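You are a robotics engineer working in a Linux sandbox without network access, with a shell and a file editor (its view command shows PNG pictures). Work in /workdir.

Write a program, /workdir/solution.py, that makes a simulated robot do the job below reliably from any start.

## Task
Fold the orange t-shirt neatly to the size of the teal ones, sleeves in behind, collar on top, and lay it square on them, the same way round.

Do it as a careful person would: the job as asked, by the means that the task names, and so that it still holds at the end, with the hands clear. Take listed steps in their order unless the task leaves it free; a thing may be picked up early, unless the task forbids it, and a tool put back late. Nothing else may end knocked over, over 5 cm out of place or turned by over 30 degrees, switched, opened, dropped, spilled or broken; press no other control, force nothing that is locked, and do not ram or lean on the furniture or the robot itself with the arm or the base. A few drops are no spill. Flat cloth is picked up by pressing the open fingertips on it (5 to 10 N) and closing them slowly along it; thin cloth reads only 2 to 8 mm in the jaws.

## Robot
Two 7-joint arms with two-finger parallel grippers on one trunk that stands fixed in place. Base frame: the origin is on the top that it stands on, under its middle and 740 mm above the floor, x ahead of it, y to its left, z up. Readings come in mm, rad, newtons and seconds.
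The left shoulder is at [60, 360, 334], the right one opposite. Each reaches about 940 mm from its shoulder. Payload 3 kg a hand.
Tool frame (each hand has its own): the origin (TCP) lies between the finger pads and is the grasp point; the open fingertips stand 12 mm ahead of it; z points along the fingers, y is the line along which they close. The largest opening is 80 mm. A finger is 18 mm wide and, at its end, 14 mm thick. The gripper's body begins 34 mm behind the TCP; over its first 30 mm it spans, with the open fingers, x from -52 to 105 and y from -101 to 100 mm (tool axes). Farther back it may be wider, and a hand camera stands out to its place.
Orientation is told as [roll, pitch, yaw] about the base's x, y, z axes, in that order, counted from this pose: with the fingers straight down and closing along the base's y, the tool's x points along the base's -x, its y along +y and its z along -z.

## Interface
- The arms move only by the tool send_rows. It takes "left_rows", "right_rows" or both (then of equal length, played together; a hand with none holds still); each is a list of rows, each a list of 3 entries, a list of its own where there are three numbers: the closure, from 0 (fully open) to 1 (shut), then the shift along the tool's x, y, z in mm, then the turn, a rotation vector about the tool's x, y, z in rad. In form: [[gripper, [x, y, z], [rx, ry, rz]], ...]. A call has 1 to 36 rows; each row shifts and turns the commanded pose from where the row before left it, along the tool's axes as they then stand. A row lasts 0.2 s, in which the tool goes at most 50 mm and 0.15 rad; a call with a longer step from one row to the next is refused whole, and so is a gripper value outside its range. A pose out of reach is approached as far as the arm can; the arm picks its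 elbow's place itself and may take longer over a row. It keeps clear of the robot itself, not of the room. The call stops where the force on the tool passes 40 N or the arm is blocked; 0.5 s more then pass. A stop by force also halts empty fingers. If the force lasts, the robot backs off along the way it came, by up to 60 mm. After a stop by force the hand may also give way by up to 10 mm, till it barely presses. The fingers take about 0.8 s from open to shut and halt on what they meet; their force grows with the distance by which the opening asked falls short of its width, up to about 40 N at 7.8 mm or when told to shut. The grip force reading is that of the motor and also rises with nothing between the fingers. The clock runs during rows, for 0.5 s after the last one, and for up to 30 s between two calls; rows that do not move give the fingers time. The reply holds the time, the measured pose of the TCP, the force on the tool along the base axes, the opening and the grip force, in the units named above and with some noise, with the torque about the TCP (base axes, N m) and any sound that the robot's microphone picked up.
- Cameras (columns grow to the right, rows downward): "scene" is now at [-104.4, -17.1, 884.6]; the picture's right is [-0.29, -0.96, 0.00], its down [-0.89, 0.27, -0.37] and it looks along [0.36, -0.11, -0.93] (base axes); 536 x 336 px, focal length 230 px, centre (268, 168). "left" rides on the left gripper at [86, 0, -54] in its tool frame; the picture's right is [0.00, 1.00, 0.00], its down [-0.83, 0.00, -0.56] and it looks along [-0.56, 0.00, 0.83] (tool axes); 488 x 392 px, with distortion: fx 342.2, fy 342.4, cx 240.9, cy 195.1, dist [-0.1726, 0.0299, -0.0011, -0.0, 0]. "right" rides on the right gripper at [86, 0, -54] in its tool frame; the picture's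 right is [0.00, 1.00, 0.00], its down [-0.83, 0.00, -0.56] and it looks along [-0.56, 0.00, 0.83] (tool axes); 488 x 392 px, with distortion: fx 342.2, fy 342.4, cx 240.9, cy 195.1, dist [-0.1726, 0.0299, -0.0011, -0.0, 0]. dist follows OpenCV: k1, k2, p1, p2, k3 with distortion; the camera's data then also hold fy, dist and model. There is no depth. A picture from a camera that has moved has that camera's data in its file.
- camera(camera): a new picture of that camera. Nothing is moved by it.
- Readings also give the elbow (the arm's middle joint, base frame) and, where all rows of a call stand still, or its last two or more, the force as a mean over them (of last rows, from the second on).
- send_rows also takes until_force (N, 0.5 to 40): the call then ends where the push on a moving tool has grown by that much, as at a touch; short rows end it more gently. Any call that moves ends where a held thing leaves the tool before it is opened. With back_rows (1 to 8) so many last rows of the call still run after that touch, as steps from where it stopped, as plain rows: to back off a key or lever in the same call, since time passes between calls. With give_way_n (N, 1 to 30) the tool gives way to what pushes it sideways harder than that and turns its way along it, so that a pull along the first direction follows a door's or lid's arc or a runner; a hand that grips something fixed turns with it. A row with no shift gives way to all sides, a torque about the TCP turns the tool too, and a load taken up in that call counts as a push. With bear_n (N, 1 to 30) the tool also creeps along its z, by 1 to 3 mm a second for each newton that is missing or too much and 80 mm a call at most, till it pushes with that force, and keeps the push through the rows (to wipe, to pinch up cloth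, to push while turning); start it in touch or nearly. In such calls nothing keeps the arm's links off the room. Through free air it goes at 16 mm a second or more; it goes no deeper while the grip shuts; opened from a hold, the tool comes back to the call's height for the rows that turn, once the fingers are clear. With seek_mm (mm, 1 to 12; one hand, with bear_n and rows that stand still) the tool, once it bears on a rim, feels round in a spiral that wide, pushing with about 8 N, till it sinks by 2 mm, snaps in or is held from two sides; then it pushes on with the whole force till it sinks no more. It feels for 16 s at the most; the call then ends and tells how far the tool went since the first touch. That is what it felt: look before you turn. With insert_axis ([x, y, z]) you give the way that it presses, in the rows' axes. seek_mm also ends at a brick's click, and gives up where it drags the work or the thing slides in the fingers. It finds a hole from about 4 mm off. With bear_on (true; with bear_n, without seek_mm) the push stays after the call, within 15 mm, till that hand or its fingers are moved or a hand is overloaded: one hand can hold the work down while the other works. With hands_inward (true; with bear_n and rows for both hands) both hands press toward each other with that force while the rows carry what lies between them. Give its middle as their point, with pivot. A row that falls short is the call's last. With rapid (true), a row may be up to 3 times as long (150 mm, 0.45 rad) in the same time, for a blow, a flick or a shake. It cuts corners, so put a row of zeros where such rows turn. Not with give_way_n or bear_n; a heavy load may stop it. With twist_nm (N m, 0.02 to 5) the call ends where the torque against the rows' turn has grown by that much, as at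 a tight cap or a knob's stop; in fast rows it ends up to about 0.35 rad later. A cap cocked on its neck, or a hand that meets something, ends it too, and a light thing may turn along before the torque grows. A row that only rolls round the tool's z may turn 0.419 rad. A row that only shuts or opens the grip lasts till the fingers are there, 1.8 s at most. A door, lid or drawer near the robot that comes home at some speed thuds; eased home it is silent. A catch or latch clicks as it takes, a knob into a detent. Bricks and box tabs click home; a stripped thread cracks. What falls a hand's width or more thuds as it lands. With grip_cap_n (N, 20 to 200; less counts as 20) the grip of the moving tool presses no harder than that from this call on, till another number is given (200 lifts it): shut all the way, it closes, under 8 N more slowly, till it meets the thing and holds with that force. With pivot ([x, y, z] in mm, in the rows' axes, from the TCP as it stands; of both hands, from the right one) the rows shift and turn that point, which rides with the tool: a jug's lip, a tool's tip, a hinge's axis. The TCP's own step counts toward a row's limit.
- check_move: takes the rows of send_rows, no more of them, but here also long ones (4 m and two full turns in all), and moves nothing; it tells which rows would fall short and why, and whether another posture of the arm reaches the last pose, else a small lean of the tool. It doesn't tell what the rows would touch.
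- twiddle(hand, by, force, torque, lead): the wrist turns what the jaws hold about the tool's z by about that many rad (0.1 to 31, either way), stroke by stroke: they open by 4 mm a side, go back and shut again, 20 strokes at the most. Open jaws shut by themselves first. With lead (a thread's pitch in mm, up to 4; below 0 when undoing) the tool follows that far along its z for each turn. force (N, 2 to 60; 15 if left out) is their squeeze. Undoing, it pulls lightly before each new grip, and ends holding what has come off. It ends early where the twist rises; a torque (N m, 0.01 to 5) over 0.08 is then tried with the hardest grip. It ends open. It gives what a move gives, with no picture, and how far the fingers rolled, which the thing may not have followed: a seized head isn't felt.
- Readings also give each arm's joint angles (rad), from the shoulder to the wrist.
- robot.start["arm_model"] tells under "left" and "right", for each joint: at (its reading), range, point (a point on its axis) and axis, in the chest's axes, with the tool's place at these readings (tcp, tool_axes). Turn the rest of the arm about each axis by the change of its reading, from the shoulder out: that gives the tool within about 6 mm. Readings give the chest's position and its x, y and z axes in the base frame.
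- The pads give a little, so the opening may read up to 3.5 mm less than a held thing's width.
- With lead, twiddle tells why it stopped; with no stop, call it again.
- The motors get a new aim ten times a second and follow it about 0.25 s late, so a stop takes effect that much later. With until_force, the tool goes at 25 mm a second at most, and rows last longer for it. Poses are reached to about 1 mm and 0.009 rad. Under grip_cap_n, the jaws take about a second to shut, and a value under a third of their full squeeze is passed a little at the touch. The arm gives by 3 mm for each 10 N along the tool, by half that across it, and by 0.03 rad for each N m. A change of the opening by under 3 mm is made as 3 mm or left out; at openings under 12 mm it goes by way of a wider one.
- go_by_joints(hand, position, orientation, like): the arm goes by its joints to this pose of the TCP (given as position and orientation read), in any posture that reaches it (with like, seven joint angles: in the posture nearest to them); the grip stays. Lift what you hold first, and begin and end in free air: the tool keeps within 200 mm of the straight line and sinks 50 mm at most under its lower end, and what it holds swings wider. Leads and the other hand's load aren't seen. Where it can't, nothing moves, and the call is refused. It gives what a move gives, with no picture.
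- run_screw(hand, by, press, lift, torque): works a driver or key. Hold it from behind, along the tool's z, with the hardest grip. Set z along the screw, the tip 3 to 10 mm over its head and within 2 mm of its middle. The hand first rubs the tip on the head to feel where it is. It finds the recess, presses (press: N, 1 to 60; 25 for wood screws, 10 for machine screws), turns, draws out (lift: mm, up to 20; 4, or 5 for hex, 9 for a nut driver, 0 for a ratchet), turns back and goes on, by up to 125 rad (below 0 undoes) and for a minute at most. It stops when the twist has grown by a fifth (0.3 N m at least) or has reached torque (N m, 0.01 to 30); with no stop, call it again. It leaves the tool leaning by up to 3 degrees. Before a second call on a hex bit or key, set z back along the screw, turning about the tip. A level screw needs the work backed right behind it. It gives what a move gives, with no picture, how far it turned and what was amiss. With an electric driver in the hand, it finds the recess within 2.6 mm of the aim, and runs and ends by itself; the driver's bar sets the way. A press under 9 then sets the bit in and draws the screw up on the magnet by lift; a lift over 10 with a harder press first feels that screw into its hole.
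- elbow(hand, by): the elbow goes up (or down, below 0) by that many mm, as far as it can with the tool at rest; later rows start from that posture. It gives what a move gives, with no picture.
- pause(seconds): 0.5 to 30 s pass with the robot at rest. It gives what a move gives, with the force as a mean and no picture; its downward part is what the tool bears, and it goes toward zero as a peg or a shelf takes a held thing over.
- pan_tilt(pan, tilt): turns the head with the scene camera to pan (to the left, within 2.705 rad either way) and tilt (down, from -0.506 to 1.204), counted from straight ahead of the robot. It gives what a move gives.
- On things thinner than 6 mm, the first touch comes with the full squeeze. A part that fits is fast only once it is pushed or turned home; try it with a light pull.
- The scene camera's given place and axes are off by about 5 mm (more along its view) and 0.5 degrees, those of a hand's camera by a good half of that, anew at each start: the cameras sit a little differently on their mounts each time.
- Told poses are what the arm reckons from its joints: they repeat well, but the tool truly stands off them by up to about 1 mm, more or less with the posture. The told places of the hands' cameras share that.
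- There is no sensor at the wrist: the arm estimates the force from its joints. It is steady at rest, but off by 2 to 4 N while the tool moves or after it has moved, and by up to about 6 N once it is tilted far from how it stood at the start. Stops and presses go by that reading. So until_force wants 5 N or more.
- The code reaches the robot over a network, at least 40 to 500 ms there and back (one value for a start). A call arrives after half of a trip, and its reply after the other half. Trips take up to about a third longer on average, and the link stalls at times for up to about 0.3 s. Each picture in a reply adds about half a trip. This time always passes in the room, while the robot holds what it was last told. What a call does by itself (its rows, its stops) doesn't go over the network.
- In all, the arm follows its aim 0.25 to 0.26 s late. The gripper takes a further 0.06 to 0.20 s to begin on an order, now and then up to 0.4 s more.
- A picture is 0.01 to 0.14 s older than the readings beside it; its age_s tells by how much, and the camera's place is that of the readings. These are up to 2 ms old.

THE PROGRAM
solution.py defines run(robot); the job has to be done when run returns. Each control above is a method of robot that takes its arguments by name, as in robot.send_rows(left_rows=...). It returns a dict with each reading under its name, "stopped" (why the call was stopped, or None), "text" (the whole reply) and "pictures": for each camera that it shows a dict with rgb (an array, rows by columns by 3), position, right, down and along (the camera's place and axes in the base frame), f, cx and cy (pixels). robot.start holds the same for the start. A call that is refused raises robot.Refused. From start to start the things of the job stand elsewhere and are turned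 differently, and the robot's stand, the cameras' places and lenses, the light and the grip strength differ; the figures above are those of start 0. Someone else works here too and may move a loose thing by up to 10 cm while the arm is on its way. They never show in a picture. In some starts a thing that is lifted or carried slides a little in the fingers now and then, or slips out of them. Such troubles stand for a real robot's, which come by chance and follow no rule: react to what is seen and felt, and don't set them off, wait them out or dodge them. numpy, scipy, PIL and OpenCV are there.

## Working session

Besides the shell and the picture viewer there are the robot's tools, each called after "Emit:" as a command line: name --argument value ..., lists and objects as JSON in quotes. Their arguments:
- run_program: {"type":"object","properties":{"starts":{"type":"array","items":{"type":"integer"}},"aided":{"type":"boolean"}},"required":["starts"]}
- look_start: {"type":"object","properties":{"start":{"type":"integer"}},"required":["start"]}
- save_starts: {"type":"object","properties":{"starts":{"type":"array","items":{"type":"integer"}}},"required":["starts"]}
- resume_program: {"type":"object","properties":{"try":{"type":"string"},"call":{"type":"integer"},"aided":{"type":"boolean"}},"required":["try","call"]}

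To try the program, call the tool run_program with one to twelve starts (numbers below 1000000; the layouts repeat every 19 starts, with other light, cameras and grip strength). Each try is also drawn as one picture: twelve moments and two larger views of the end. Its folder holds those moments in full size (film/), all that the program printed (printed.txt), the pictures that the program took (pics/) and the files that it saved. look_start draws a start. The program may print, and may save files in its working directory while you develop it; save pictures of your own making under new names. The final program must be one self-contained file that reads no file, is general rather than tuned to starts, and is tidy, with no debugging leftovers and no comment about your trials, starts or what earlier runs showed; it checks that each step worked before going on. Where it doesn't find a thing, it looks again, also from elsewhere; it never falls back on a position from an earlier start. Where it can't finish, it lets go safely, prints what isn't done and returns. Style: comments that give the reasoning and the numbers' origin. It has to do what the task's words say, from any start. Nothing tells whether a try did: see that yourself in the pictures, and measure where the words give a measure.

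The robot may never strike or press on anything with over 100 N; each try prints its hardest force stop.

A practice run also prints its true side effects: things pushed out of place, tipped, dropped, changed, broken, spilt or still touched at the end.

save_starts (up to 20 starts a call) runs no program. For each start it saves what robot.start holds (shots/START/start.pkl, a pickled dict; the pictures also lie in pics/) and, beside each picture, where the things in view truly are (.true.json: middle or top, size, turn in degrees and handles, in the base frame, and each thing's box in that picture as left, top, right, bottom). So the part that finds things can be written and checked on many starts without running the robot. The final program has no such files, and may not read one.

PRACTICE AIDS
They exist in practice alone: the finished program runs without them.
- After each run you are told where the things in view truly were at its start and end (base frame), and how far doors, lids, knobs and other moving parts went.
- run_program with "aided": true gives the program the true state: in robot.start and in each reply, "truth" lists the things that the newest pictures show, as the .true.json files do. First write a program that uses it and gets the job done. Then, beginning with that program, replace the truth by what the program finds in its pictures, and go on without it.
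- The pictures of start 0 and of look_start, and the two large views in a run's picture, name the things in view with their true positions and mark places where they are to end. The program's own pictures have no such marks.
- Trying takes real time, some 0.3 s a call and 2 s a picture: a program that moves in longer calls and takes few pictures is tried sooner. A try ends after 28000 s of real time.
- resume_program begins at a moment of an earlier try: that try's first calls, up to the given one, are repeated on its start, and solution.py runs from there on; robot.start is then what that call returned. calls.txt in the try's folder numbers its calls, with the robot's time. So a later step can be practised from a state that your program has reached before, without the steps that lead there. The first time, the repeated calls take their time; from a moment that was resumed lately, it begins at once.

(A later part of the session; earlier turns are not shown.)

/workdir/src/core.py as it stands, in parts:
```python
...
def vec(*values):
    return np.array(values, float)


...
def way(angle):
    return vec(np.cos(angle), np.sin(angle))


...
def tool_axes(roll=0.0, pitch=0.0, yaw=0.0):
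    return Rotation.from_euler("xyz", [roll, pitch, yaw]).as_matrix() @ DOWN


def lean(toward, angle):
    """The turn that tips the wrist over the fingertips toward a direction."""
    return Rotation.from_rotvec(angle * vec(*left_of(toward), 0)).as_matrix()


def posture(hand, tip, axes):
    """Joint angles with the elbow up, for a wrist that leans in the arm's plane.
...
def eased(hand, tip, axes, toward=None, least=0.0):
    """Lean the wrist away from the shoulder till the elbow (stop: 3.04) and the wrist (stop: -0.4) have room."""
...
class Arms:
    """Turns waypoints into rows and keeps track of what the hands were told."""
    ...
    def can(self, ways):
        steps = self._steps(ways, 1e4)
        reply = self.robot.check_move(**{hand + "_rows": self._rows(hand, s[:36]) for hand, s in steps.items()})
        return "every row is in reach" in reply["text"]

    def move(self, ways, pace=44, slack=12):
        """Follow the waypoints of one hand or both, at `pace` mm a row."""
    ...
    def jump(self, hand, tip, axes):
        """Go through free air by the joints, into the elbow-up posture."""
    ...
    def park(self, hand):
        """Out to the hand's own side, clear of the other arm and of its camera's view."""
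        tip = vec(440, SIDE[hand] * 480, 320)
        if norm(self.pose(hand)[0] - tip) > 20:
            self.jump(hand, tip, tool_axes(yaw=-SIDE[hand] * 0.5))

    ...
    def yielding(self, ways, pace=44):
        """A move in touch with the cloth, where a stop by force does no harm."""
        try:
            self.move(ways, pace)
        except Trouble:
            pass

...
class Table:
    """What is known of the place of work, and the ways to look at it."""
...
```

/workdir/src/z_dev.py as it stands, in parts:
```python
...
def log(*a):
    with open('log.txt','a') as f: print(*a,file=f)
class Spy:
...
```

```bash
cd /workdir; cat src/a_base.py src/d_spread.py
```

```text
import cv2
import numpy as np
from scipy import ndimage
from scipy.spatial.transform import Rotation

# Lengths are in mm and angles in rad, in the base frame. A hand's place is
# that of its fingertips, which stand 12 mm ahead of the TCP.
SIDE = {"left": 1, "right": -1}
SHOULDER = {"left": np.array([60.0, 360.0]), "right": np.array([60.0, -360.0])}
TIP = 12.0
DOWN = np.diag([-1.0, 1.0, -1.0])  # tool axes with the fingers straight down
CAMERA_OUT = -np.pi / 2           # times SIDE: the yaw in the middle of the wrist's range


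class Trouble(Exception):
    """A step did not give what the next one needs."""


class Missed(Trouble):
    """A pinch failed before anything was lifted, so the step can begin anew."""


# ---------------------------------------------------------------- geometry

def vec(*values):
    return np.array(values, float)


def norm(v):
    return float(np.linalg.norm(v))


def unit(v):
    return np.asarray(v, float) / max(norm(v), 1e-9)


def heading(v):
    return float(np.arctan2(v[1], v[0]))


def way(angle):
    return vec(np.cos(angle), np.sin(angle))


def left_of(v):
    return vec(-v[1], v[0])


def wrap(angle):
    return (angle + np.pi) % (2 * np.pi) - np.pi


def other(hand):
    return "right" if hand == "left" else "left"


def tool_axes(roll=0.0, pitch=0.0, yaw=0.0):
    return Rotation.from_euler("xyz", [roll, pitch, yaw]).as_matrix() @ DOWN


def lean(toward, angle):
    """The turn that tips the wrist over the fingertips toward a direction."""
    return Rotation.from_rotvec(angle * vec(*left_of(toward), 0)).as_matrix()


def posture(hand, tip, axes):
    """Joint angles with the elbow up, for a wrist that leans in the arm's plane.

    From the arm model: the last joints lie 219 mm behind the fingertips and
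    88 mm aside; upper arm and forearm span 326.6 and 392.8 mm, and their
    offsets at the elbow add 0.255 and 0.467 rad.
    """
    wrist = vec(*tip) - 219 * axes[:, 2] - [*SHOULDER[hand], 334]
    swing = heading(wrist)
    tilt = np.arctan2(-axes[:2, 2] @ way(swing), -axes[2, 2])
    out, up = norm(wrist[:2]) - 88 * np.cos(tilt), wrist[2] + 88 * np.sin(tilt)
    upper, fore, span = 326.6, 392.8, np.hypot(out, up)

    def corner(a, b, opposite):
        return np.arccos(np.clip((a * a + b * b - opposite ** 2) / (2 * a * b), -1, 1))

    q4 = np.pi + 0.467 - corner(upper, fore, span)
    q2 = np.pi / 2 - np.arctan2(up, out) - corner(upper, span, fore) - 0.255
    yaw = heading(-(lean(way(swing), -tilt) @ axes)[:, 0])
    q7 = wrap(SIDE[hand] * (yaw - swing) + np.pi / 4) - np.pi / 4
    return [float(q) for q in (-SIDE[hand] * swing, q2, 0, q4, 0, np.pi - q2 - q4 + tilt, q7)]


def eased(hand, tip, axes, toward=None, least=0.0):
    """Lean the wrist away from the shoulder till the elbow (stop: 3.04) and the wrist (stop: -0.4) have room."""
    if toward is None:
        toward = unit(vec(*tip[:2]) - SHOULDER[hand])
    for angle in np.arange(least, 0.8, 0.03):
        leaning = lean(toward, angle) @ axes
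        joints = posture(hand, tip, leaning)
        if joints[3] < 2.92 and joints[5] > -0.15:
            break
    return leaning


def nearest_x(y):
    """The least x for a low hand at this y, leaning by 0.6 rad.

    The wrist, then 124 mm beyond the fingertips, has to stay 290 mm from the
    shoulder; nearer than 115 mm the gripper's body would meet the head's mast.
    """
    return max(115.0, 60 + np.sqrt(max(290 ** 2 - (360 - abs(y)) ** 2, 0)) - 124)


def trail(height, length):
    """How far behind the hands the end of a dragged cloth lies.

    The hanging part is a catenary, held taut by the friction (0.3) of the part
    that lies.
    """
    lying = np.linspace(1, length, 400)
    a = 0.3 * lying
    i = np.argmin(abs(lying + np.sqrt(height ** 2 + 2 * a * height) - length))
    return lying[i] + a[i] * np.arccosh(1 + height / a[i])


def height_for(distance, length):
    return min(range(40, int(length), 5), key=lambda z: abs(trail(z, length) - distance))


# ------------------------------------------------------------- the table

# The flat shirt, as its pictures measure it: from the collar to the hem, across
# the body, and between the places where two hands pinch its cuffs.
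LENGTH, WIDTH, CUFF_SPAN = 450.0, 320.0, 430.0
PILE_TOP = 42.0  # two shirts of 21 mm
AHEAD = vec(1, 0)


class Table:
    """What is known of the place of work, and the ways to look at it."""

    def __init__(self, arms):
        self.arms = arms
        self.edge, self.free_edge = 480.0, False
        self.pile = None
        self.cloth_outline = np.zeros((0, 2))  # as last seen
        self.lane = 0.0  # y of the line along which the shirt is laid out

    def view_from(self, hand, x, y, z, height=3.0):
        """Look straight down from a hand; a pitch of 0.59 undoes its camera's slant."""
        arms = self.arms
        if not arms.holds(other(hand)):
            arms.park(other(hand))
        # The fingers go 105 mm beyond the place, out of the way; the camera stands 35 mm short of them.
        swing = heading(vec(x, y) - SHOULDER[hand])
        yaw = swing if SIDE[hand] * swing > 0 else 0.0
        out = max(norm(vec(x, y) + 105 * way(yaw) - SHOULDER[hand]), 340)
        tip = vec(*(SHOULDER[hand] + out * unit(vec(x, y) + 105 * way(yaw) - SHOULDER[hand])), z)
        if norm(arms.pose(hand)[0] - tip) > 30:
            arms.jump(hand, tip, tool_axes(pitch=0.59, yaw=yaw))
        return View(arms.picture(hand), height)

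    def cloth_in(self, view):
        return Patch(view.orange & (PLACES[..., 0] > -120) & (PLACES[..., 0] < self.edge + 40))

    def look(self, hand, y=None, height=3.0):
        """A view of the whole lane, and the shirt in it."""
        view = self.view_from(hand, max(self.edge - 175, 215), self.lane if y is None else y, 440, height)
        cloth = self.cloth_in(view)
        if cloth.area < 8000:
            raise Trouble("the shirt is not where it was laid")
        return view, cloth

    def trim_camera(self, view):
        """Look again from the same place, turned by a quarter: a camera that is off shows the heap elsewhere."""
        arms, first = self.arms, view.picture
        height = arms.aim["right"][0][2]
        yaws = heading(first["down"]) + vec(1.5, -1.2, 1.0, -0.8)
        if not any(arms.jump("right", (*(first["position"][:2] + 35 * way(yaw)), height), tool_axes(pitch=0.59, yaw=yaw))
                   for yaw in yaws):
            return view
        view, second = View(arms.picture("right")), view
        axes = [np.array([v.picture["right"][:2], v.picture["down"][:2]]).T for v in (view, second)]
        error = np.linalg.solve(axes[0] - axes[1], self.cloth_in(view).middle - self.cloth_in(second).middle)
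        log('trim', error)
        if norm(error) > 10:  # no mount is that far off: the heap has been moved
            return view
        arms.trim["right"] = -error
        return View(arms.picture("right"))

    def floor(self, place):
        return PILE_TOP if self.pile.outside(place) < 0 else 0.0

    def find_shirt(self):
        """Search the table, then look from right above, where a heap's height doesn't shift its outline."""
        for hand, y in (("right", 0), ("right", -250), ("left", 300), ("left", 560)):
            cloth = self.cloth_in(self.view_from(hand, 270, y, 440))
            if cloth.area > 8000:
                hand = "right" if cloth.middle[1] < 230 else "left"
                view = self.view_from(hand, max(cloth.middle[0], 195), cloth.middle[1],
                                      380 + 60 * (cloth.area > 45000), 3 + self.floor(cloth.middle))
                if hand == "right" and hand not in self.arms.trim and not self.floor(cloth.middle):
                    view = self.trim_camera(view)
                return view, self.cloth_in(view)
        raise Trouble("the orange shirt is nowhere to be seen")

    def find_pile(self, expected=None, loaded=False):
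        """Search from where it should be, until a view from above shows all of it."""
        tries = [vec(300, 430), vec(180, 600), vec(280, 100), vec(250, -200), vec(300, -430)]
        if self.pile:
            tries.insert(0, self.pile.middle)
        if expected is not None:
            tries.insert(0, expected[:2])
        for place in tries:
            for _ in range(2):
                view = self.view_from("left" if place[1] > 60 else "right", *place, 400, PILE_TOP - 10 + 15 * loaded)
                teal = Patch(view.teal | view.orange & loaded)
                if teal.area < 4000:
                    break
                whole = view.seen[morph(teal.mask, cv2.MORPH_DILATE, 6)].all()
                if whole and teal.area > 27000 and norm(teal.middle - place) < 130:
                    self.pile = Box(teal, self.pile.top if loaded and expected is None else -way(expected[2]) if loaded else None)
                    return view
                place = teal.middle
        raise Trouble("the teal shirts are nowhere to be seen")

    def farthest_pile(self):
        """The x up to which the pile's middle is safe: over the table, and with room for a hand behind it."""
        return self.edge - (62 if self.free_edge else 115)

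    def clear_of_pile(self, distance):
        """The y nearest to the robot's middle that keeps this distance from the pile."""
        side = np.sign(self.pile.middle[1])
        return float(side * np.clip((side * self.pile.corners()[:, 1]).min() - distance, -110, 0))

    def survey(self):
        """Find the pile, the table's far edge, and a lane with room for the sleeves."""
        self.arms.robot.pan_tilt(pan=0.0, tilt=1.15)
        for hand, (tip, _) in self.arms.aim.items():  # a hand may start close to a wall
            if tip[0] > 480:
                self.arms.yielding({hand: [((480, tip[1], max(tip[2], 250)),)]})
        self.find_pile()
        self.lane = self.clear_of_pile(262)
        view = self.view_from("right", 290, self.lane, 440, 0)
        self.edge, self.free_edge = View(self.arms.picture("scene"), 0).far_edge()
        closer, free = view.far_edge()  # the head's camera errs by up to 25 mm
        self.edge = closer if free and abs(closer - self.edge) < 45 else self.edge - 20
        if not self.free_edge:
            self.edge -= 100  # the gripper's body has to stay off the wall

    def check_unmoved(self, hand, cloth, place):
        """The hovering hand has to see the cloth around a place as it was seen before."""
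        view = View(self.arms.picture(hand))
        near = view.seen & (np.linalg.norm(PLACES - place, axis=-1) < 50) & (view.light > np.log(45))
        near &= ~morph(cloth.mask, cv2.MORPH_GRADIENT, 10)
        if near.sum() > 100 and np.mean(view.orange[near] != cloth.mask[near]) > 0.3:
            raise Missed("the shirt has been moved")


def again(arms, step, *values):
    """Do a step that begins with a look; after a missed pinch, let go and do it anew."""
    for _ in range(2):
        try:
            return step(*values)
        except Missed:
            arms.let_go([hand for hand in SIDE if arms.aim[hand][0][2] < 100])
    return step(*values)


def side_by_side(arms, points, middle, roll=0.0, twist=0.0):
    """Waypoints (x, half span, z, least lean) for two hands that close along x.

    Their cameras point outward; `roll` parts the wrists over a narrow span.
    """
    ways = {hand: [] for hand in SIDE}
    last = {hand: arms.aim[hand][0] for hand in SIDE}
    for x, half, z, *least in points:
        goal = {hand: vec(x, middle + side * half, z) for hand, side in SIDE.items()}
        count = int(np.ceil(max(max(norm(goal[h] - last[h]) for h in SIDE), 1) / 108))
        for hand, side in SIDE.items():
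            upright = lean(vec(0, side), roll) @ tool_axes(yaw=side * (CAMERA_OUT + twist))
            for part in np.arange(1, count + 1) / count:
                tip = last[hand] + (goal[hand] - last[hand]) * part
                ways[hand].append((tip, eased(hand, tip, upright, AHEAD, *least)))
        last = goal
    return ways


# ------------------------------------------------- from a heap to a flat shirt

class Spreading:
    """Cuff, other cuff, hem: each hold shows the corners for the next one."""

    def __init__(self, arms, table):
        self.arms, self.table = arms, table
        self.misses = 0

    def run(self):
        self.take_cuffs()
        self.lay_by_cuffs()
        self.lay_by_hem(again(self.arms, self.take_hem))

    def take(self, hand, cloth, place, across, opening):
        self.arms.hover(hand, place, across)
        self.table.check_unmoved(hand, cloth, place)
        self.arms.pinch({hand: place}, opening, self.table.floor(place))

    def take_corner(self, cloth, corner):
        """Pinch across the last 16 mm of a corner (more after a miss), so that no other layer comes along.

        A fingertip that stands on a thick fold would pass over the thin corner,
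        so the hand is turned till both stand as far from the cloth as they can.
        """
        inward = cloth.inward(corner, 30)
        place, room = corner + (7 + 5 * self.misses) * inward, ndimage.distance_transform_edt(~cloth.mask)
        room -= ndimage.distance_transform_edt(cloth.mask)

        def clearance(across):
            return min(at(room, place + u * across + v * left_of(across)) for u in (-32, -20, 20, 32) for v in (-9, 9))

        ways = [way(heading(inward) + np.pi / 2 + turn) for turn in (0, 0.1, -0.1, 0.2, -0.2, 0.3, -0.3, 0.4, -0.4)]
        self.misses = min(self.misses + 1, 3)
        self.take("right", cloth, place, max(ways, key=clearance), 36)
        self.misses = 0

    def take_loose_corner(self):
        """The corner of a heap that is most likely a cuff's or the hem's: far out and stitched."""
        view, cloth = self.table.find_shirt()
        corners = cloth.corners()
        if not len(corners):
            corners = np.arange(len(cloth.outline))
        stitched = ndimage.maximum_filter1d(stitching(view, cloth), 29, mode="wrap")[corners]
        score = np.linalg.norm(cloth.outline[corners] - cloth.middle, axis=1) + 250 * np.minimum(stitched, 0.05)
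        self.take_corner(cloth, cloth.outline[corners[np.argmax(score)]])

    def draw_out(self, twist):
        """Hang the shirt from the right hand and drag it out along the table into a wedge."""
        arms, table = self.arms, self.table
        x, lane = min(table.edge - 140, 330), max(table.lane, -70)
        start, end = vec(x, lane + 120, 500), vec(340, lane - 300, 60)
        top = vec(max(x, 300), lane + 70, 570)  # from a cuff to the far hem corner is 535 mm
        points = [(tip, eased("right", tip, tool_axes(yaw=np.pi / 2 + twist)))
                  for tip in (top, start, (start + end) / 2, end)]
        arms.carry({"right": [(arms.aim["right"][0] + [0, 0, 110],), points[0], (None, None, None, 3)] + points[1:]}, 42)
        return end[:2]

    def stretch(self):
        """Drag the wedge on till all of it slides: its farthest corner then trails alone."""
        arms = self.arms
        tip, axes = arms.aim["right"]
        arms.carry({"right": [(tip + [0, -100, 50], axes), (tip + [0, -200, 10], axes)]})
        held = arms.aim["right"][0][:2]
        _, cloth = self.table.look("left", held[1] + 400)
        arms.park("left")
        return cloth, cloth.outline[np.argmax(np.linalg.norm(cloth.outline - held, axis=1))]

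    def take_cuffs(self):
        """Get the cuffs so that the shirt's front will face away from the robot.

        Dragged by a cuff, the shirt lies open with the print about 240 mm from
        the hand, and the other cuff as far beyond it on the collar's side. If that
        side is the near one, the left hand takes that cuff; if not, the right hand
        changes to it. Any other hold leads to a cuff by way of the farthest corners.
        """
        arms, twist = self.arms, 0.0
        again(arms, self.take_loose_corner)
        for _ in range(8):
            held = self.draw_out(twist)
            view, cloth = self.table.look("left", held[1] + 340)
            kite, tail = view.kite(cloth)
            corner = cloth.outline[np.argmax(np.linalg.norm(cloth.outline - held, axis=1))]
            by_cuff = tail is not None and abs(tail[0]) > 0.75 and 195 < norm(kite - held) < 300
            if by_cuff:
                corner = cloth.extreme(vec(-0.8 * np.sign(tail[0]), 1))
                by_cuff = norm(corner - kite) > (195 if twist else 222)  # or the sleeve has rolled under
            log('wedge', kite, tail, corner, by_cuff, twist)
            if by_cuff and tail[0] > 0:
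                inward = cloth.inward(corner)
                try:
                    return self.take("left", cloth, corner + 17 * inward, inward, 36)
                except Missed:
                    arms.let_go(["left"])
                    arms.park("left")
                    continue
            arms.park("left")
            if not by_cuff and not twist:
                # Turn the print to the top, or toward the wedge's middle, and drag again.
                twist = -2.6 if kite is None else 0.7 * np.sign(kite[0] - cloth.middle[0])
                continue
            twist = 0.0
            if not by_cuff:
                cloth, corner = self.stretch()
            arms.let_go(["right"])
            try:
                self.take_corner(cloth, corner)
            except Missed:
                arms.let_go(["right"])
                again(arms, self.take_loose_corner)
        raise Trouble("no second sleeve shows")

    def inward_path(self, half, length, goal):
        """Waypoints that drag a hanging cloth in till its end lies at x = goal.

        Over a free edge the end is first dipped and drawn up over it, so that it
        trails; short of a wall it is set down where it hangs.
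        """
        table = self.table
        near = max(nearest_x(abs(table.lane) + half) + 30, 185)
        taut = (near, half, height_for(goal - near, length))
        if not table.free_edge:
            return [(goal, half, length - 10), (goal - 60, half, height_for(60, length) - 10), taut]
        low = max(taut[2], length - 170)
        return [(table.edge + 60, half, length - 100), (table.edge - 40, half, low - 30), taut]

    def lay_by_cuffs(self):
        """Stretch the shirt between its cuffs and lay it down with its hem flat near the far edge."""
        arms, table = self.arms, self.table
        half, out = CUFF_SPAN / 2, table.edge + (60 if table.free_edge else -30)
        arms.carry(side_by_side(arms, [(min(out, 400), half - 25, 330), (out - 40, half, 430), (out, half, 400)],
                                table.lane), 42)
        path = self.inward_path(half, 365, table.edge - 30)  # the hem hangs up to 365 mm under the cuffs
        x = nearest_x(abs(table.lane) + 100) + 20
        arms.carry(side_by_side(arms, path + [(x + 35, 130, path[-1][2] * 0.7), (x, 100, 50)], table.lane))
        arms.let_go(SIDE)

    def take_hem(self):
        arms, table = self.arms, self.table
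        _, cloth = table.look("right")
        corners = {hand: cloth.extreme(unit((1.3, side))) for hand, side in SIDE.items()}
        hem = corners["left"] - corners["right"]
        line = np.linspace(corners["right"], corners["left"], 30)
        stray = np.linalg.norm(line[:, None] - cloth.outline[None], axis=-1).min(1).max()
        if abs(norm(hem) - WIDTH) > 75 or stray > 35 or abs(hem[0]) > 110:
            raise Trouble("the hem does not lie open")
        inward = {hand: cloth.inward(corner) for hand, corner in corners.items()}
        places = {hand: corners[hand] + 19 * inward[hand] for hand in SIDE}
        for hand in ("right", "left"):
            arms.hover(hand, places[hand], inward[hand])
        table.check_unmoved("left", cloth, places["left"])
        arms.pinch(places, 36)
        return min(norm(places["left"] - places["right"]) / 2 + 4, WIDTH / 2 - 12)

    def lay_by_hem(self, half):
        """Hang the shirt from its hem and lay it on its front, collar and sleeves flat and far.

        The table is shorter than the shirt, so the hem's end is let down in loose
        folds near the robot; the last hang will shake these out.
        """
        arms, table = self.arms, self.table
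        out, goal, length = table.edge + (60 if table.free_edge else -20), table.edge - 20, LENGTH - 25
        x = min(out, 430)
        arms.carry(side_by_side(arms, [(x, half, 120), (x, half, 510), (out, half, 500)], table.lane), 42)
        path = self.inward_path(half, length, goal)
        if table.free_edge:  # drawn low and far over the edge, the sleeves open out
            path[:2] = [(out, half, 200), (out - 90, half, 70), (max(out - 200, 270), half, 70)]
        x = nearest_x(abs(table.lane) + 120) + 10
        arms.carry(side_by_side(arms, path + [(x, 120, height_for(goal - x, length)), (x, 120, 55)], table.lane))
        arms.let_go(SIDE, 36.0)
```

```bash
cd /workdir; ls runs/059_start1 runs/059_start1/film; cat runs/059_start1/printed.txt | head; head -30 runs/059_start1/calls.txt | cut -c1-400; grep -h stopped runs/053*/log.txt | cut -c1-200 | head -20; grep -c stopped runs/058*/log.txt
```

```text
runs/059_start1:
calls.txt
film
film.png
log.txt
pics
printed.txt
solution.py

runs/059_start1/film:
00_0s.png
01_13s.png
02_14s.png
03_27s.png
04_40s.png
05_55s.png
06_62s.png
07_76s.png
08_86s.png
09_99s.png
10_104s.png
11_109s.png
1 1.4 s pan_tilt
2 2.6 s send_rows
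3 5.4 s go_by_joints
4 7.5 s go_by_joints
5 7.7 s camera
6 10.0 s go_by_joints
7 13.0 s go_by_joints
8 13.3 s camera
9 13.7 s camera
10 17.5 s go_by_joints
11 21.0 s go_by_joints
12 21.3 s check_move
13 22.8 s send_rows
14 27.4 s send_rows
15 29.5 s send_rows
16 34.1 s go_by_joints
17 34.4 s camera
18 36.5 s go_by_joints
19 36.9 s camera
20 40.1 s go_by_joints
21 44.6 s go_by_joints
22 44.9 s check_move
23 46.5 s send_rows
24 49.3 s send_rows
25 50.7 s send_rows
26 55.2 s go_by_joints
27 55.4 s camera
28 58.7 s go_by_joints
29 62.5 s go_by_joints
30 62.7 s check_move
send t=44.4 r=58 l [330 510  18] F0 g80.0 u55 q[-0.5  0.2 -0.   2.8 -0.6  0.4 -0.2] stopped in row 8 (left hand): the force on the tool passed its limit at 40 N (the readings
TROUBLE stopped in row 8 (left hand): the force on the tool passed its limit at 40 N (the readings are from after the stop); the commanded pose is now the measured one
jump t=22.1 r=29 l [358 584 153] F-1 g79.9 u-63 q[-0.  -0.2 -1.   2.9 -1.6 -0.1 -0.6] stopped (left hand): the arm was blocked (arm near the robot's body); the commanded pose i
send t=44.1 r=56 l [319 480  16] F1 g79.9 u49 q[-0.4  0.2 -0.   2.9 -0.7  0.3 -0.2] stopped in row 8 (left hand): the force on the tool passed its limit at 40 N (the readings
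TROUBLE stopped in row 8 (left hand): the force on the tool passed its limit at 40 N (the readings are from after the stop); the commanded pose is now the measured one
runs/058_start20/log.txt:0
runs/058_start21/log.txt:0
runs/058_start22/log.txt:1
runs/058_start24/log.txt:1
runs/058_start25/log.txt:2
runs/058_start26/log.txt:0
runs/058_start27/log.txt:0
runs/058_start29/log.txt:0
runs/058_start30/log.txt:0
runs/058_start32/log.txt:0
runs/058_start35/log.txt:0
runs/058_start37/log.txt:0
```

```bash
cd /workdir; cat src/e_fold.py src/g_main.py; cat src/b_see.py
```

```text
# ----------------------------------------------------------------- folding

CREASE = 97.0  # from the shirt's middle: half the width of a teal shirt
TAPER = 6.0    # the creases draw together by this much in 90 mm, so that the flaps' lower parts hang shut
ROLL = 0.33    # parts the two grippers' bodies at the shoulders and keeps their cameras off the table


class Folding:
    """The shirt lies on its front, collar far: sleeves in, then collar over hem."""

    def __init__(self, arms, table):
        self.arms, self.table = arms, table
        self.neck = None

    def run(self):
        for side in (-1, 1):
            again(self.arms, self.fold_sleeve, side)
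        self.fold_over(again(self.arms, self.take_shoulders))

    def measure(self):
        view, cloth = self.table.look("right")
        self.neck, self.turn, misfit = collar(cloth, self.table.lane)
        log('collar', self.neck, self.turn, misfit, view.kite(cloth))
        if view.kite(cloth)[0] is not None:
            raise Trouble("the shirt does not lie on its front")
        if misfit > 7:
            raise Trouble("the collar does not lie flat")
        return cloth

    def upper_part(self, cloth, first, last):
        """The outline between two distances from the collar: as it lies, and down and across."""
        offset = cloth.outline - self.neck
        down, across = -offset @ way(self.turn), offset @ left_of(way(self.turn))
        part = (down > first) & (down < last)
        return cloth.outline[part], down[part], across[part]

    def fold_sleeve(self, side):
        """The far arm, which has room to lean, turns a sleeve over the back like a page.

        The pinch swings about the crease and comes down 18 mm short, so that the
        shirt stays put; a crease can be drawn in afterwards, but not pushed out.
        """
        arms, hand, cloth = self.arms, "left" if side < 0 else "right", self.measure()
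        outline, _, across = self.upper_part(cloth, 112, 140)
        inward, reach = -side * left_of(way(self.turn)), (side * across).max()
        if reach < 150:
            raise Trouble("a sleeve lies under the shirt")
        edge = outline[np.argmax(side * across)]
        log('sleeve', side, reach, edge)
        arms.park(other(hand))
        arms.hover(hand, edge + 14 * inward, inward, 0.0)
        self.table.check_unmoved(hand, cloth, edge)
        arms.scoop(hand, edge + 14 * inward, inward, 40)
        crease, flap = edge + (reach - CREASE) * inward, reach - 30 - CREASE
        axes, arc = arms.aim[hand][1], []
        for part in np.linspace(0, 1, 7)[1:]:
            radius, angle = flap - 18 * part, np.pi * part
            tip = vec(*(crease - radius * np.cos(angle) * inward), max(radius * np.sin(angle), 36))
            arc.append((tip, eased(hand, tip, lean(inward, 0.5 * part) @ axes, AHEAD)))
        arms.carry({hand: arc}, 35)
        self.set_crease(hand, side)
        end = arms.aim[hand][0]
        arms.yielding({hand: [(None, None, 30.0), (end + [*(15 * inward), 10], None, 64.0)]})
        tip = end + [*(30 * inward), 100]
        arms.move({hand: [(end + [*(25 * inward), 45],), (tip, eased(hand, tip, axes, AHEAD))]}, slack=50)

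    def set_crease(self, hand, side):
        """Draw the held flap in while the other hand watches the crease, 70 and 160 mm from the collar.

        The crease halves the line from where the pinch took the sleeve, some 125 mm
        from the collar and 230 mm away, to where it holds it now.
        """
        arms, ahead = self.arms, way(self.turn)
        outward = side * left_of(ahead)
        effect = np.array([[0.5, (down - 125) / 230] for down in (70, 160)])
        for _ in range(3):
            view = self.table.view_from(other(hand), *(self.neck - 130 * ahead + 200 * outward), 400, 6)
            cloth = self.table.cloth_in(view)
            creases = vec(*((side * self.upper_part(cloth, down - 12, down + 12)[2]).max(initial=0) for down in (70, 160)))
            excess = creases - [CREASE, CREASE - TAPER]
            log('crease', side, creases)
            if excess.max() < 4:
                return
            pull = np.clip(np.linalg.solve(effect, excess), [0, -20], [45, 20])
            tip = arms.aim[hand][0] + [*(pull[1] * ahead - pull[0] * outward), 0]
            arms.carry({hand: [(tip, eased(hand, tip, arms.aim[hand][1], AHEAD))]}, 20)

    def take_shoulders(self):
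        """Straddle the shoulder line just inside each crease, deep enough to catch the flap."""
        arms, table = self.arms, self.table
        cloth = self.measure()
        _, _, across = self.upper_part(cloth, 35, 90)
        creases = {hand: np.median(side * across[side * across > 0]) for hand, side in SIDE.items()}
        log('creases', creases)
        ahead = way(self.turn)
        places = {hand: self.neck - 37 * ahead + side * min(creases[hand] - 14, 65) * left_of(ahead)
                  for hand, side in SIDE.items()}
        for hand in ("right", "left"):
            tip = vec(*(places[hand] + [0, SIDE[hand] * 30]), 140)
            arms.jump(hand, tip, eased(hand, tip, self.rolled(hand), AHEAD, 0.1))
        table.check_unmoved("left", cloth, places["left"])
        arms.move({hand: [((*places[hand], 75), eased(hand, (*places[hand], 20), self.rolled(hand), AHEAD))] for hand in SIDE})
        arms.pinch(places, 74)
        return norm(places["left"] - places["right"]) / 2

    @staticmethod
    def rolled(hand):
        return lean(vec(0, SIDE[hand]), ROLL) @ tool_axes(yaw=SIDE[hand] * CAMERA_OUT)

    def hem_width(self, hem):
        """How wide the lower half lies, as the head sees it; an open flap adds 60 mm."""
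        view = View(self.arms.picture("scene"), 5)
        cloth = Patch(view.orange & (PLACES[..., 0] > hem - 90) & (PLACES[..., 0] < hem + 90))
        width = np.ptp(np.percentile(cloth.points[:, 1], [0.5, 99.5])) if cloth.area else np.inf
        log('hem width', width, cloth.area and (cloth.points.min(0), cloth.points.max(0)))
        return width

    def fold_over(self, half):
        """Hang the strip, so that its flaps fall shut; lay the hem down near, and the collar on it.

        The hands go out till half of the length lies, and come back on an arc
        about that fold. At the end the fingers point away from the robot, so
        that the shoulders come out of them flat.
        """
        arms, table = self.arms, self.table
        hem, tilt = np.clip(265, table.edge - 240, table.edge - 205), 0.25
        if not table.free_edge:
            hem, tilt = table.edge - 290, 0.0
        hem, x = max(hem, 135), arms.aim["left"][0][0]
        arms.carry(side_by_side(arms, [(x - 5, half, 60), ((x + hem) / 2 + 20, half, 250)], self.neck[1], ROLL))

        def follow(pace, points, roll=ROLL, twist=0.0):
            points = [(hem + x, half, z, least) for x, z, least in points]
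            arms.carry(side_by_side(arms, points, table.clear_of_pile(185), roll, twist), pace)

        for n, cupped in enumerate(((ROLL, 0.0), (0.55, 0.3), (0.55, 0.5))):
            follow(36, [(150, 300, tilt)] * (n > 0) + [(50, 445, tilt), (0, 440, tilt), (0, 435, tilt)], *cupped)
            arms.picture("scene")
            follow(30, [(10, 405, tilt), (70, 345, tilt), (200, 235, tilt)], *cupped)
            follow(30, [(290, 155, tilt)])
            if self.hem_width(hem) < 215 and n:
                break
        follow(30, [(230, 180, tilt), (185, 160, 0.35), (125, 105, 0.35)])
        follow(24, [(80, 65, 0.1), (50, 45, -0.3), (28, 32, -0.5)])
        arms.yielding({hand: [(None, None, 30.0)] for hand in SIDE})
        arms.yielding({hand: [(arms.aim[hand][0] + [-20, 0, 0],)] for hand in SIDE})
        clear = {hand: arms.aim[hand][0] + [10, side * 25, 90] for hand, side in SIDE.items()}
        arms.move({hand: [(tip, eased(hand, tip, self.rolled(hand), AHEAD))] for hand, tip in clear.items()}, slack=60)


# ------------------------------------------------------------------ the job

def put_down(arms, table):
    """Free both hands, leaving the shirt on the table."""
    high = [hand for hand in SIDE if arms.holds(hand) and arms.aim[hand][0][2] > 60]
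    for hand in SIDE:
        if hand not in high[-1:]:
            arms.yielding({hand: [(None, None, 44.0)]})
            arms.yielding({hand: [(arms.aim[hand][0] + [10, SIDE[hand] * 40, 90 * (arms.aim[hand][0][2] < 200)],)]})
    for hand in high[-1:]:
        arms.park(other(hand))
        x, y = min(table.edge - 140, 330), table.lane + 30 * SIDE[hand]
        axes = tool_axes(yaw=SIDE[hand] * CAMERA_OUT)
        arms.yielding({hand: [(tip, eased(hand, tip, axes)) for tip in
                              (vec(max(x, 300), y, 560), vec(x, y + 80, 480), vec(x, y - 120, 60))]})
        arms.let_go([hand])

# ------------------------------------------------------------------ seeing

CELL = 2.0                   # mm a cell in the views from above
CORNER = vec(-240.0, -800.0)  # base x, y of cell 0, 0; rows run along x
CELLS = (500, 830)


def project(picture, points):
    """Pixels of base-frame points; far outside the picture where it can't see them."""
    rays = points - np.asarray(picture["position"])
    depth = rays @ np.asarray(picture["along"])
    x, y = (rays @ np.asarray(picture[k]) / np.maximum(depth, 1e-3) for k in ("right", "down"))
    r2 = np.minimum(x * x + y * y, 99)
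    if "dist" in picture:
        k1, k2, p1, p2, k3 = picture["dist"]
        k = 1 + r2 * (k1 + r2 * (k2 + r2 * k3))
        x, y = (x * k + 2 * p1 * x * y + p2 * (r2 + 2 * x * x),
                y * k + 2 * p2 * x * y + p1 * (r2 + 2 * y * y))
    pixels = np.stack([picture["cx"] + picture["f"] * x,
                       picture["cy"] + picture.get("fy", picture["f"]) * y], -1)
    pixels[(depth < 1) | (r2 > (1.3 if "dist" in picture else 9))] = -1e4
    return pixels.astype(np.float32)


def sample(picture, places, height):
    """Colours of a 2-D array of x, y places at a height; black where unseen."""
    points = np.concatenate([places, np.full(places.shape[:-1] + (1,), float(height))], -1)
    pixels = project(picture, points)
    return cv2.remap(picture["rgb"], pixels[..., 0], pixels[..., 1], cv2.INTER_LINEAR).astype(np.float32)


def disc(radius):
    size = 2 * int(round(radius / CELL)) + 1
    return cv2.getStructuringElement(cv2.MORPH_ELLIPSE, (size, size))


def morph(mask, operation, radius):
    return cv2.morphologyEx(mask.astype(np.uint8), operation, disc(radius)) > 0


def places_of(mask):
    return CORNER + CELL * np.argwhere(mask)


def at(grid, places):
    cells = np.rint((np.asarray(places) - CORNER) / CELL).astype(int)
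    cells = np.clip(cells, 0, np.array(CELLS) - 1)
    return grid[cells[..., 0], cells[..., 1]]


PLACES = CORNER + CELL * np.moveaxis(np.indices(CELLS), 0, -1)


class Patch:
    """The largest piece of a mask, with its holes (a print, a shadow) filled."""

    def __init__(self, mask):
        labels, count = ndimage.label(morph(morph(mask, cv2.MORPH_OPEN, 2), cv2.MORPH_CLOSE, 3))
        self.area = 0.0
        self.mask = np.zeros(CELLS, bool)
        if not count:
            return
        self.mask = ndimage.binary_fill_holes(labels == 1 + np.argmax(np.bincount(labels.ravel())[1:]))
        self.points = places_of(self.mask)
        self.area = len(self.points) * CELL ** 2
        self.middle = self.points.mean(0)
        rings, _ = cv2.findContours(self.mask.astype(np.uint8), cv2.RETR_EXTERNAL, cv2.CHAIN_APPROX_NONE)
        ring = CORNER + CELL * max(rings, key=len)[:, 0, ::-1]
        if np.sum(ring[:, 0] * np.roll(ring[:, 1], -1) - ring[:, 1] * np.roll(ring[:, 0], -1)) < 0:
            ring = ring[::-1]
        ring = ndimage.gaussian_filter1d(ring, 1.0, axis=0, mode="wrap")
        ring = np.vstack([ring, ring[:1]])
        run = np.r_[0, np.cumsum(np.linalg.norm(np.diff(ring, axis=0), axis=1))]
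        even = np.arange(0, run[-1], CELL)
        self.outline = np.stack([np.interp(even, run, c) for c in ring.T], -1)  # anticlockwise

    def extreme(self, direction):
        return self.outline[np.argmax(self.outline @ direction)]

    def inward(self, place, radius=45):
        """From a place on the outline toward the cloth around it."""
        near = self.points[np.linalg.norm(self.points - place, axis=1) < radius]
        return unit(near.mean(0) - place)

    def corners(self, least=0.8):
        """Indices into the outline where it turns outward sharply, over 24 mm each way."""
        before = self.outline - np.roll(self.outline, 12, 0)
        after = np.roll(self.outline, -12, 0) - self.outline
        bend = wrap(np.arctan2(after[:, 1], after[:, 0]) - np.arctan2(before[:, 1], before[:, 0]))
        peak = ndimage.maximum_filter1d(bend, 21, mode="wrap")
        return np.flatnonzero((bend == peak) & (bend > least))


class Box:
    """The rectangle round a folded shirt; `top` points to its collar end.

    It is set by the way that most of the outline runs. Without a guess for
    `top`, that is the short side with the notch and the sloping shoulders.
    """

    def __init__(self, patch, guess=None):
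        along = np.roll(patch.outline, -5, 0) - np.roll(patch.outline, 5, 0)
        runs = np.exp(4j * np.arctan2(along[:, 1], along[:, 0]))
        mean = runs.mean()
        for _ in range(3):
            mean = runs[abs(np.angle(runs / mean)) < 1.0].mean()
        sides = [way(np.angle(mean) / 4 + k * np.pi / 2) for k in range(4)]

        def notched(top):
            reach = patch.points @ top
            return np.ptp(reach) - np.count_nonzero(reach > reach.max() - 20) / 10

        self.top = max(sides, key=notched if guess is None else lambda top: top @ guess)
        self.side = -left_of(self.top)
        ends = np.percentile(patch.points @ self.top, [0.2, 99.8])
        flanks = np.percentile(patch.points @ self.side, [0.5, 99.5])
        self.length, self.width = np.ptp(ends) + CELL, np.ptp(flanks) + CELL
        self.middle = ends.mean() * self.top + flanks.mean() * self.side
        self.fill = patch.area / (self.length * self.width)

    def corners(self):
        return np.array([self.middle + i * self.length / 2 * self.top + j * self.width / 2 * self.side
                         for i, j in ((1, 1), (1, -1), (-1, -1), (-1, 1))])

    def outside(self, place):
        """How far a place lies outside the rectangle (below 0: inside)."""
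        offset = np.asarray(place) - self.middle
        return np.maximum(abs(offset @ self.top) - self.length / 2, abs(offset @ self.side) - self.width / 2)


class View:
    """A picture laid flat at one height and sorted by colour.

    Ratios of the channels hardly change with the light. In logs of red to green
    and green to blue, the table has about 0.15, 0.1, the floor 0.3, 0.2, the
    orange cloth 0.65, 0.6 and the teal cloth -0.4, 0.
    """

    def __init__(self, picture, height=3.0):
        self.picture = picture
        self.rgb = sample(picture, PLACES, height)
        self.seen = morph(self.rgb.max(-1) > 0, cv2.MORPH_ERODE, 4)
        red, green, blue = np.moveaxis(np.log(cv2.GaussianBlur(self.rgb, (0, 0), 0.6) + 4), -1, 0)
        self.warmth = red - blue
        self.light = green
        self.orange = self.seen & (red - green > 0.42) & (self.warmth > 0.8)
        self.teal = self.seen & (red - green < -0.14) & (green - blue > -0.15)
        self.blue = self.seen & (self.warmth < -0.15) & (green - blue < -0.15)

    def kite(self, cloth):
        """The print on the chest: its place, and the way to the hem if all of it shows.

        Two of its four panes are blue, about 900 mm2 together. The line from the
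        small pane to the large one runs 0.6 rad clockwise of the tail.
        """
        hull = np.zeros(CELLS, np.uint8)
        cv2.fillConvexPoly(hull, cv2.convexHull(np.argwhere(cloth.mask)[:, ::-1].astype(np.int32)), 1)
        panes = morph(self.blue & (hull > 0), cv2.MORPH_OPEN, 2)
        blue = places_of(panes)
        if len(blue) < 25:
            return None, None
        offsets = blue - blue.mean(0)
        line = np.linalg.svd(offsets, full_matrices=False)[2][0]
        line *= -np.sign(np.mean((offsets @ line) ** 3))
        both = len(blue) > 110 and np.ptp(offsets @ line) > 38 and (len(blue) > 180 or ndimage.label(panes)[1] > 1)
        return blue.mean(0), way(heading(line) + 0.6) if both else None

    def far_edge(self):
        """Where the table ends ahead, and whether it ends in free air.

        The robot stands square to the table, so the edge is a step that most of
        a row shows: to the warmer floor, or else to the shade at a wall's foot.
        """
        x = PLACES[:, 0, 0]
        plain = (self.seen & ~morph(self.orange | self.teal, cv2.MORPH_DILATE, 8)
                 & (abs(PLACES[..., 1]) < 330) & (PLACES[..., 0] > 230))
        both = plain[:-6] & plain[6:]
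        rows = np.flatnonzero(both.sum(1) > 80)

        def step(grid):
            return np.array([np.median((grid[r + 6] - grid[r])[both[r]]) for r in rows])

        warmer, darker = step(self.warmth), -step(self.light)
        free = warmer.max() > 0.1
        rise = warmer if free else darker
        strong = np.flatnonzero(rise > 0.6 * rise.max())
        return float(np.mean(x[rows[strong[strong < strong[0] + 8]] + 3])), bool(free)


def stitching(view, cloth):
    """How plainly a line of stitches runs 9 to 24 mm inside each point of the outline.

    Cuffs and the hem have one, folds do not. The darkness of the line against
    its two sides is averaged over 44 mm of the outline.
    """
    along = np.roll(cloth.outline, -5, 0) - np.roll(cloth.outline, 5, 0)
    along /= np.linalg.norm(along, axis=1, keepdims=True) + 1e-9
    depths = np.arange(5.0, 29.0)
    inside = cloth.outline[:, None] + depths[None, :, None] * (along @ [[0, 1], [-1, 0]])[:, None]
    red = np.log(sample(view.picture, inside, 3)[..., 0] + 4)
    line = np.minimum(red[:, :-8], red[:, 8:]) - red[:, 4:-4]
    line = ndimage.maximum_filter1d(np.clip(line, -0.1, 0.12), 3, axis=1)
    return ndimage.uniform_filter1d(line, 22, axis=0, mode="wrap").max(1)


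def collar(cloth, near_y):
    """The middle between the collar's peaks on a flat shirt, its turn, and the misfit.

    The profile is the flat shirt's: peaks 52 mm from the middle, the neck 17 mm
    and the shoulder seams, 125 mm out, 40 mm below them.
    """
    far = np.where(cloth.mask, PLACES[..., 0], -999).max(0)
    across = np.arange(-76.0, 77.0, CELL)
    profile = -np.interp(abs(across), [0, 20, 38, 51, 62, 125], [18, 16, 10, 0, 12, 40])
    fits = []
    for y in np.arange(near_y - 70, near_y + 71, CELL):
        seen = np.interp(y + across, PLACES[0, :, 1], far) - profile
        for slope in np.arange(-0.3, 0.31, 0.03):
            x = np.median(seen - slope * across)
            fits.append((np.minimum(abs(seen - slope * across - x), 25).mean(), x, y, slope))
    misfit, x, y, slope = min(fits)
    return vec(x, y), -np.arctan(slope), misfit
```

```bash
cd /workdir/src; cat mk.sh; cat > t9.py <<'EOF'
def run(robot):
    r=Spy(robot); a=Arms(r); t=Table(a)
    a.robot.pan_tilt(pan=0.6, tilt=1.15)
    a.park('right')
    def truth():
        a.jump('left',(440,600,320),tool_axes(yaw=-0.5))
        L=robot.camera(camera='scene'); T=[x for x in L['truth'] if 'teal' in x['name']]
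        T.sort(key=lambda x:x['centre'][2]); log('TRUTH',[(x['centre'],x['yaw']) for x in T])
        return vec(*T[0]['centre'][:2],np.radians(T[0]['yaw']-90))
    V=[('A',.3,9,15,20),('B',.3,5,17,20),('C',0.0,8,8,20),('D',.3,9,15,8),('E',.3,9,15,40),('F',.55,11,14,20),('G',.12,7,12,20)]
    p=truth(); k=int(p[0]+p[1])%7
    for name,tilt,z0,z1,pace in V[k:]+V[:k]:
        for _ in range(2):
            sgn=-1 if p[1]>380 else 1
            h=p[2]+sgn*np.pi/2; ah=way(h)
            start=p[:2]-(94+9)*ah+20*way(p[2]); D=170
            turn=-0.6*(p[2]-sgn*np.clip((330-p[0])/-400,-.2,.2)*0)
            turn=np.clip(turn,-.2,.2)
            parts=np.linspace(0,1,8); hs=h+turn*parts
            cs=[p[:2]]
            for i in range(7): cs.append(cs[-1]+D/7*way((hs[i]+hs[i+1])/2))
            tips=[c-(94+9)*way(hh)+20*way(p[2]+turn*q) for c,hh,q in zip(cs,hs,parts)]
            ok=False
            for flip in (0,np.pi):
                axes=[lean(-way(hh),tilt)@tool_axes(yaw=hh+flip) for hh in hs]
                pts=[((*tip,z),ax) for tip,z,ax in zip(tips,np.linspace(z0,z1,8),axes)]
                rolls=[posture('left',*q)[6] for q in pts]
                first=tips[0]-30*ah
                des=[((*first,60),None,80.0),((*first,z0),axes[0])]
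                if -3.45<min(rolls) and max(rolls)<1.9 and np.ptp(rolls)<np.pi and a.jump('left',(*first,120),eased('left',(*first,120),axes[0])) and a.can({'left':des+pts}):
                    ok=True;break
            if not ok: log('SKIP',name); break
            try: a.move({'left':des})
            except Trouble as e: log('DES',e)
            a.yielding({'left':pts},pace)
            log('RES',name,sgn,'flip',flip,'STOP' if a.last['stopped'] else 'ok',a.last['left_ft_force'],'planned',cs[-1].round(),round(np.degrees(p[2]+turn))+90)
            if a.last['stopped']: log(a.last['text'])
            tip,ax=a.aim['left']; tip=tip-[*(25*way(hs[-1])),0]
            a.yielding({'left':[(tip+[0,0,10],),(tip+[0,0,110],eased('left',tip+[0,0,110],ax))]})
            p=truth()
EOF
sh mk.sh t9.py
```

```text
cd /workdir/src; cat [a-y]_*.py > core.py; cat core.py z_dev.py $1 > ../solution.py; python -m py_compile ../solution.py
```

Emit:
run_program --starts '[1,2,6,8,10,18]' --aided true

```text
start 1: the program crashed; ended at 23 s after 11 calls; force stops 0; side effects: tee pile was pushed out of place; picture: runs/060_start1/film.png
truly, at the start (base frame, mm): orange t-shirt middle [226.0, 44.0, 22.0], its own corners (two of the hem, then the upper outer ends) [[281.0, 49.0, 3.0], [220.0, 40.0, 2.0], [216.0, 114.0, 1.0], [228.0, -79.0, 2.0]], the middle of its top edge [171.0, 27.0, 2.0], 22% lying open; folded teal t-shirt middle [289.0, 472.0, 31.0], turned 93.0 degrees; folded teal t-shirt middle [278.0, 466.0, 10.0], turned 91.0 degrees
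truly, at the end (base frame, mm): orange t-shirt middle [226.0, 44.0, 22.0], its own corners (two of the hem, then the upper outer ends) [[281.0, 49.0, 3.0], [220.0, 40.0, 2.0], [216.0, 114.0, 1.0], [228.0, -79.0, 2.0]], the middle of its top edge [171.0, 27.0, 2.0], 22% lying open
Traceback (most recent call last):
  File "solution.py", line 1243, in run
    p=truth()
  File "solution.py", line 1212, in truth
    return vec(*T[0]['centre'][:2],np.radians(T[0]['yaw']-90))
                ~^^^
IndexError: list index out of range

start 2: the program crashed; ended at 19 s after 11 calls; force stops 1, the hardest at 40 N; side effects: tee pile was pushed out of place; picture: runs/060_start2/film.png
truly, at the start (base frame, mm): orange t-shirt middle [295.0, 92.0, 22.0], its own corners (two of the hem, then the upper outer ends) [[345.0, 116.0, 3.0], [291.0, 86.0, 2.0], [262.0, 154.0, 1.0], [341.0, -22.0, 2.0]], the middle of its top edge [250.0, 57.0, 2.0], 22% lying open; folded teal t-shirt middle [292.0, 431.0, 31.0], turned 91.0 degrees; folded teal t-shirt middle [282.0, 426.0, 10.0], turned 89.0 degrees
truly, at the end (base frame, mm): orange t-shirt middle [295.0, 92.0, 22.0], its own corners (two of the hem, then the upper outer ends) [[345.0, 116.0, 3.0], [291.0, 86.0, 2.0], [262.0, 154.0, 1.0], [341.0, -22.0, 2.0]], the middle of its top edge [250.0, 57.0, 2.0], 22% lying open
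Traceback (most recent call last):
  File "solution.py", line 1243, in run
    p=truth()
  File "solution.py", line 1212, in truth
    return vec(*T[0]['centre'][:2],np.radians(T[0]['yaw']-90))
                ~^^^
IndexError: list index out of range

start 6: the program crashed; ended at 21 s after 11 calls; force stops 0; side effects: tee pile was pushed out of place; picture: runs/060_start6/film.png
truly, at the start (base frame, mm): orange t-shirt middle [199.0, 16.0, 22.0], its own corners (two of the hem, then the upper outer ends) [[239.0, 54.0, 3.0], [197.0, 9.0, 2.0], [148.0, 64.0, 1.0], [278.0, -79.0, 2.0]], the middle of its top edge [167.0, -32.0, 2.0], 22% lying open; folded teal t-shirt middle [290.0, 408.0, 31.0], turned 101.0 degrees; folded teal t-shirt middle [279.0, 396.0, 10.0], turned 98.0 degrees
truly, at the end (base frame, mm): orange t-shirt middle [199.0, 16.0, 22.0], its own corners (two of the hem, then the upper outer ends) [[239.0, 54.0, 3.0], [197.0, 9.0, 2.0], [148.0, 64.0, 1.0], [278.0, -79.0, 2.0]], the middle of its top edge [167.0, -32.0, 2.0], 22% lying open
Traceback (most recent call last):
  File "solution.py", line 1243, in run
    p=truth()
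  File "solution.py", line 1212, in truth
    return vec(*T[0]['centre'][:2],np.radians(T[0]['yaw']-90))
                ~^^^
IndexError: list index out of range

start 8: the program crashed; ended at 49 s after 25 calls; force stops 2, the hardest at 40 N; side effects: tee pile was pushed out of place; picture: runs/060_start8/film.png
truly, at the start (base frame, mm): orange t-shirt middle [316.0, 21.0, 22.0], its own corners (two of the hem, then the upper outer ends) [[367.0, 43.0, 3.0], [311.0, 16.0, 2.0], [285.0, 84.0, 1.0], [356.0, -95.0, 2.0]], the middle of its top edge [269.0, -12.0, 2.0], 22% lying open; folded teal t-shirt middle [276.0, 472.0, 31.0], turned 82.0 degrees; folded teal t-shirt middle [267.0, 476.0, 10.0], turned 79.0 degrees
truly, at the end (base frame, mm): orange t-shirt middle [316.0, 21.0, 22.0], its own corners (two of the hem, then the upper outer ends) [[367.0, 43.0, 3.0], [311.0, 16.0, 2.0], [285.0, 84.0, 1.0], [356.0, -95.0, 2.0]], the middle of its top edge [269.0, -12.0, 2.0], 22% lying open
Traceback (most recent call last):
  File "solution.py", line 1243, in run
    p=truth()
  File "solution.py", line 1212, in truth
    return vec(*T[0]['centre'][:2],np.radians(T[0]['yaw']-90))
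                ~^^^
IndexError: list index out of range

start 10: the program crashed; ended at 53 s after 25 calls; force stops 2, the hardest at 40 N; side effects: tee pile was pushed out of place; picture: runs/060_start10/film.png
truly, at the start (base frame, mm): orange t-shirt middle [193.0, 124.0, 22.0], its own corners (two of the hem, then the upper outer ends) [[230.0, 165.0, 3.0], [192.0, 117.0, 2.0], [138.0, 167.0, 1.0], [280.0, 37.0, 1.0]], the middle of its top edge [166.0, 73.0, 2.0], 21% lying open; folded teal t-shirt middle [274.0, 495.0, 31.0], turned 87.0 degrees; folded teal t-shirt middle [264.0, 495.0, 10.0], turned 84.0 degrees
truly, at the end (base frame, mm): orange t-shirt middle [193.0, 111.0, 22.0], its own corners (two of the hem, then the upper outer ends) [[232.0, 147.0, 2.0], [189.0, 105.0, 2.0], [136.0, 158.0, 1.0], [281.0, 29.0, 1.0]], the middle of its top edge [164.0, 63.0, 2.0], 21% lying open
Traceback (most recent call last):
  File "solution.py", line 1243, in run
    p=truth()
  File "solution.py", line 1212, in truth
    return vec(*T[0]['centre'][:2],np.radians(T[0]['yaw']-90))
                ~^^^
IndexError: list index out of range

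start 18: the program crashed; ended at 20 s after 11 calls; force stops 0; side effects: tee pile was pushed out of place; picture: runs/060_start18/film.png
truly, at the start (base frame, mm): orange t-shirt middle [159.0, 45.0, 22.0], its own corners (two of the hem, then the upper outer ends) [[207.0, 73.0, 3.0], [156.0, 39.0, 2.0], [120.0, 103.0, 1.0], [214.0, -65.0, 2.0]], the middle of its top edge [117.0, 5.0, 2.0], 22% lying open; folded teal t-shirt middle [286.0, 403.0, 31.0], turned 92.0 degrees; folded teal t-shirt middle [276.0, 398.0, 10.0], turned 89.0 degrees
truly, at the end (base frame, mm): orange t-shirt middle [159.0, 45.0, 22.0], its own corners (two of the hem, then the upper outer ends) [[207.0, 73.0, 3.0], [156.0, 39.0, 2.0], [120.0, 103.0, 1.0], [214.0, -65.0, 2.0]], the middle of its top edge [117.0, 5.0, 2.0], 22% lying open
Traceback (most recent call last):
  File "solution.py", line 1243, in run
    p=truth()
  File "solution.py", line 1212, in truth
    return vec(*T[0]['centre'][:2],np.radians(T[0]['yaw']-90))
                ~^^^
IndexError: list index out of range
```

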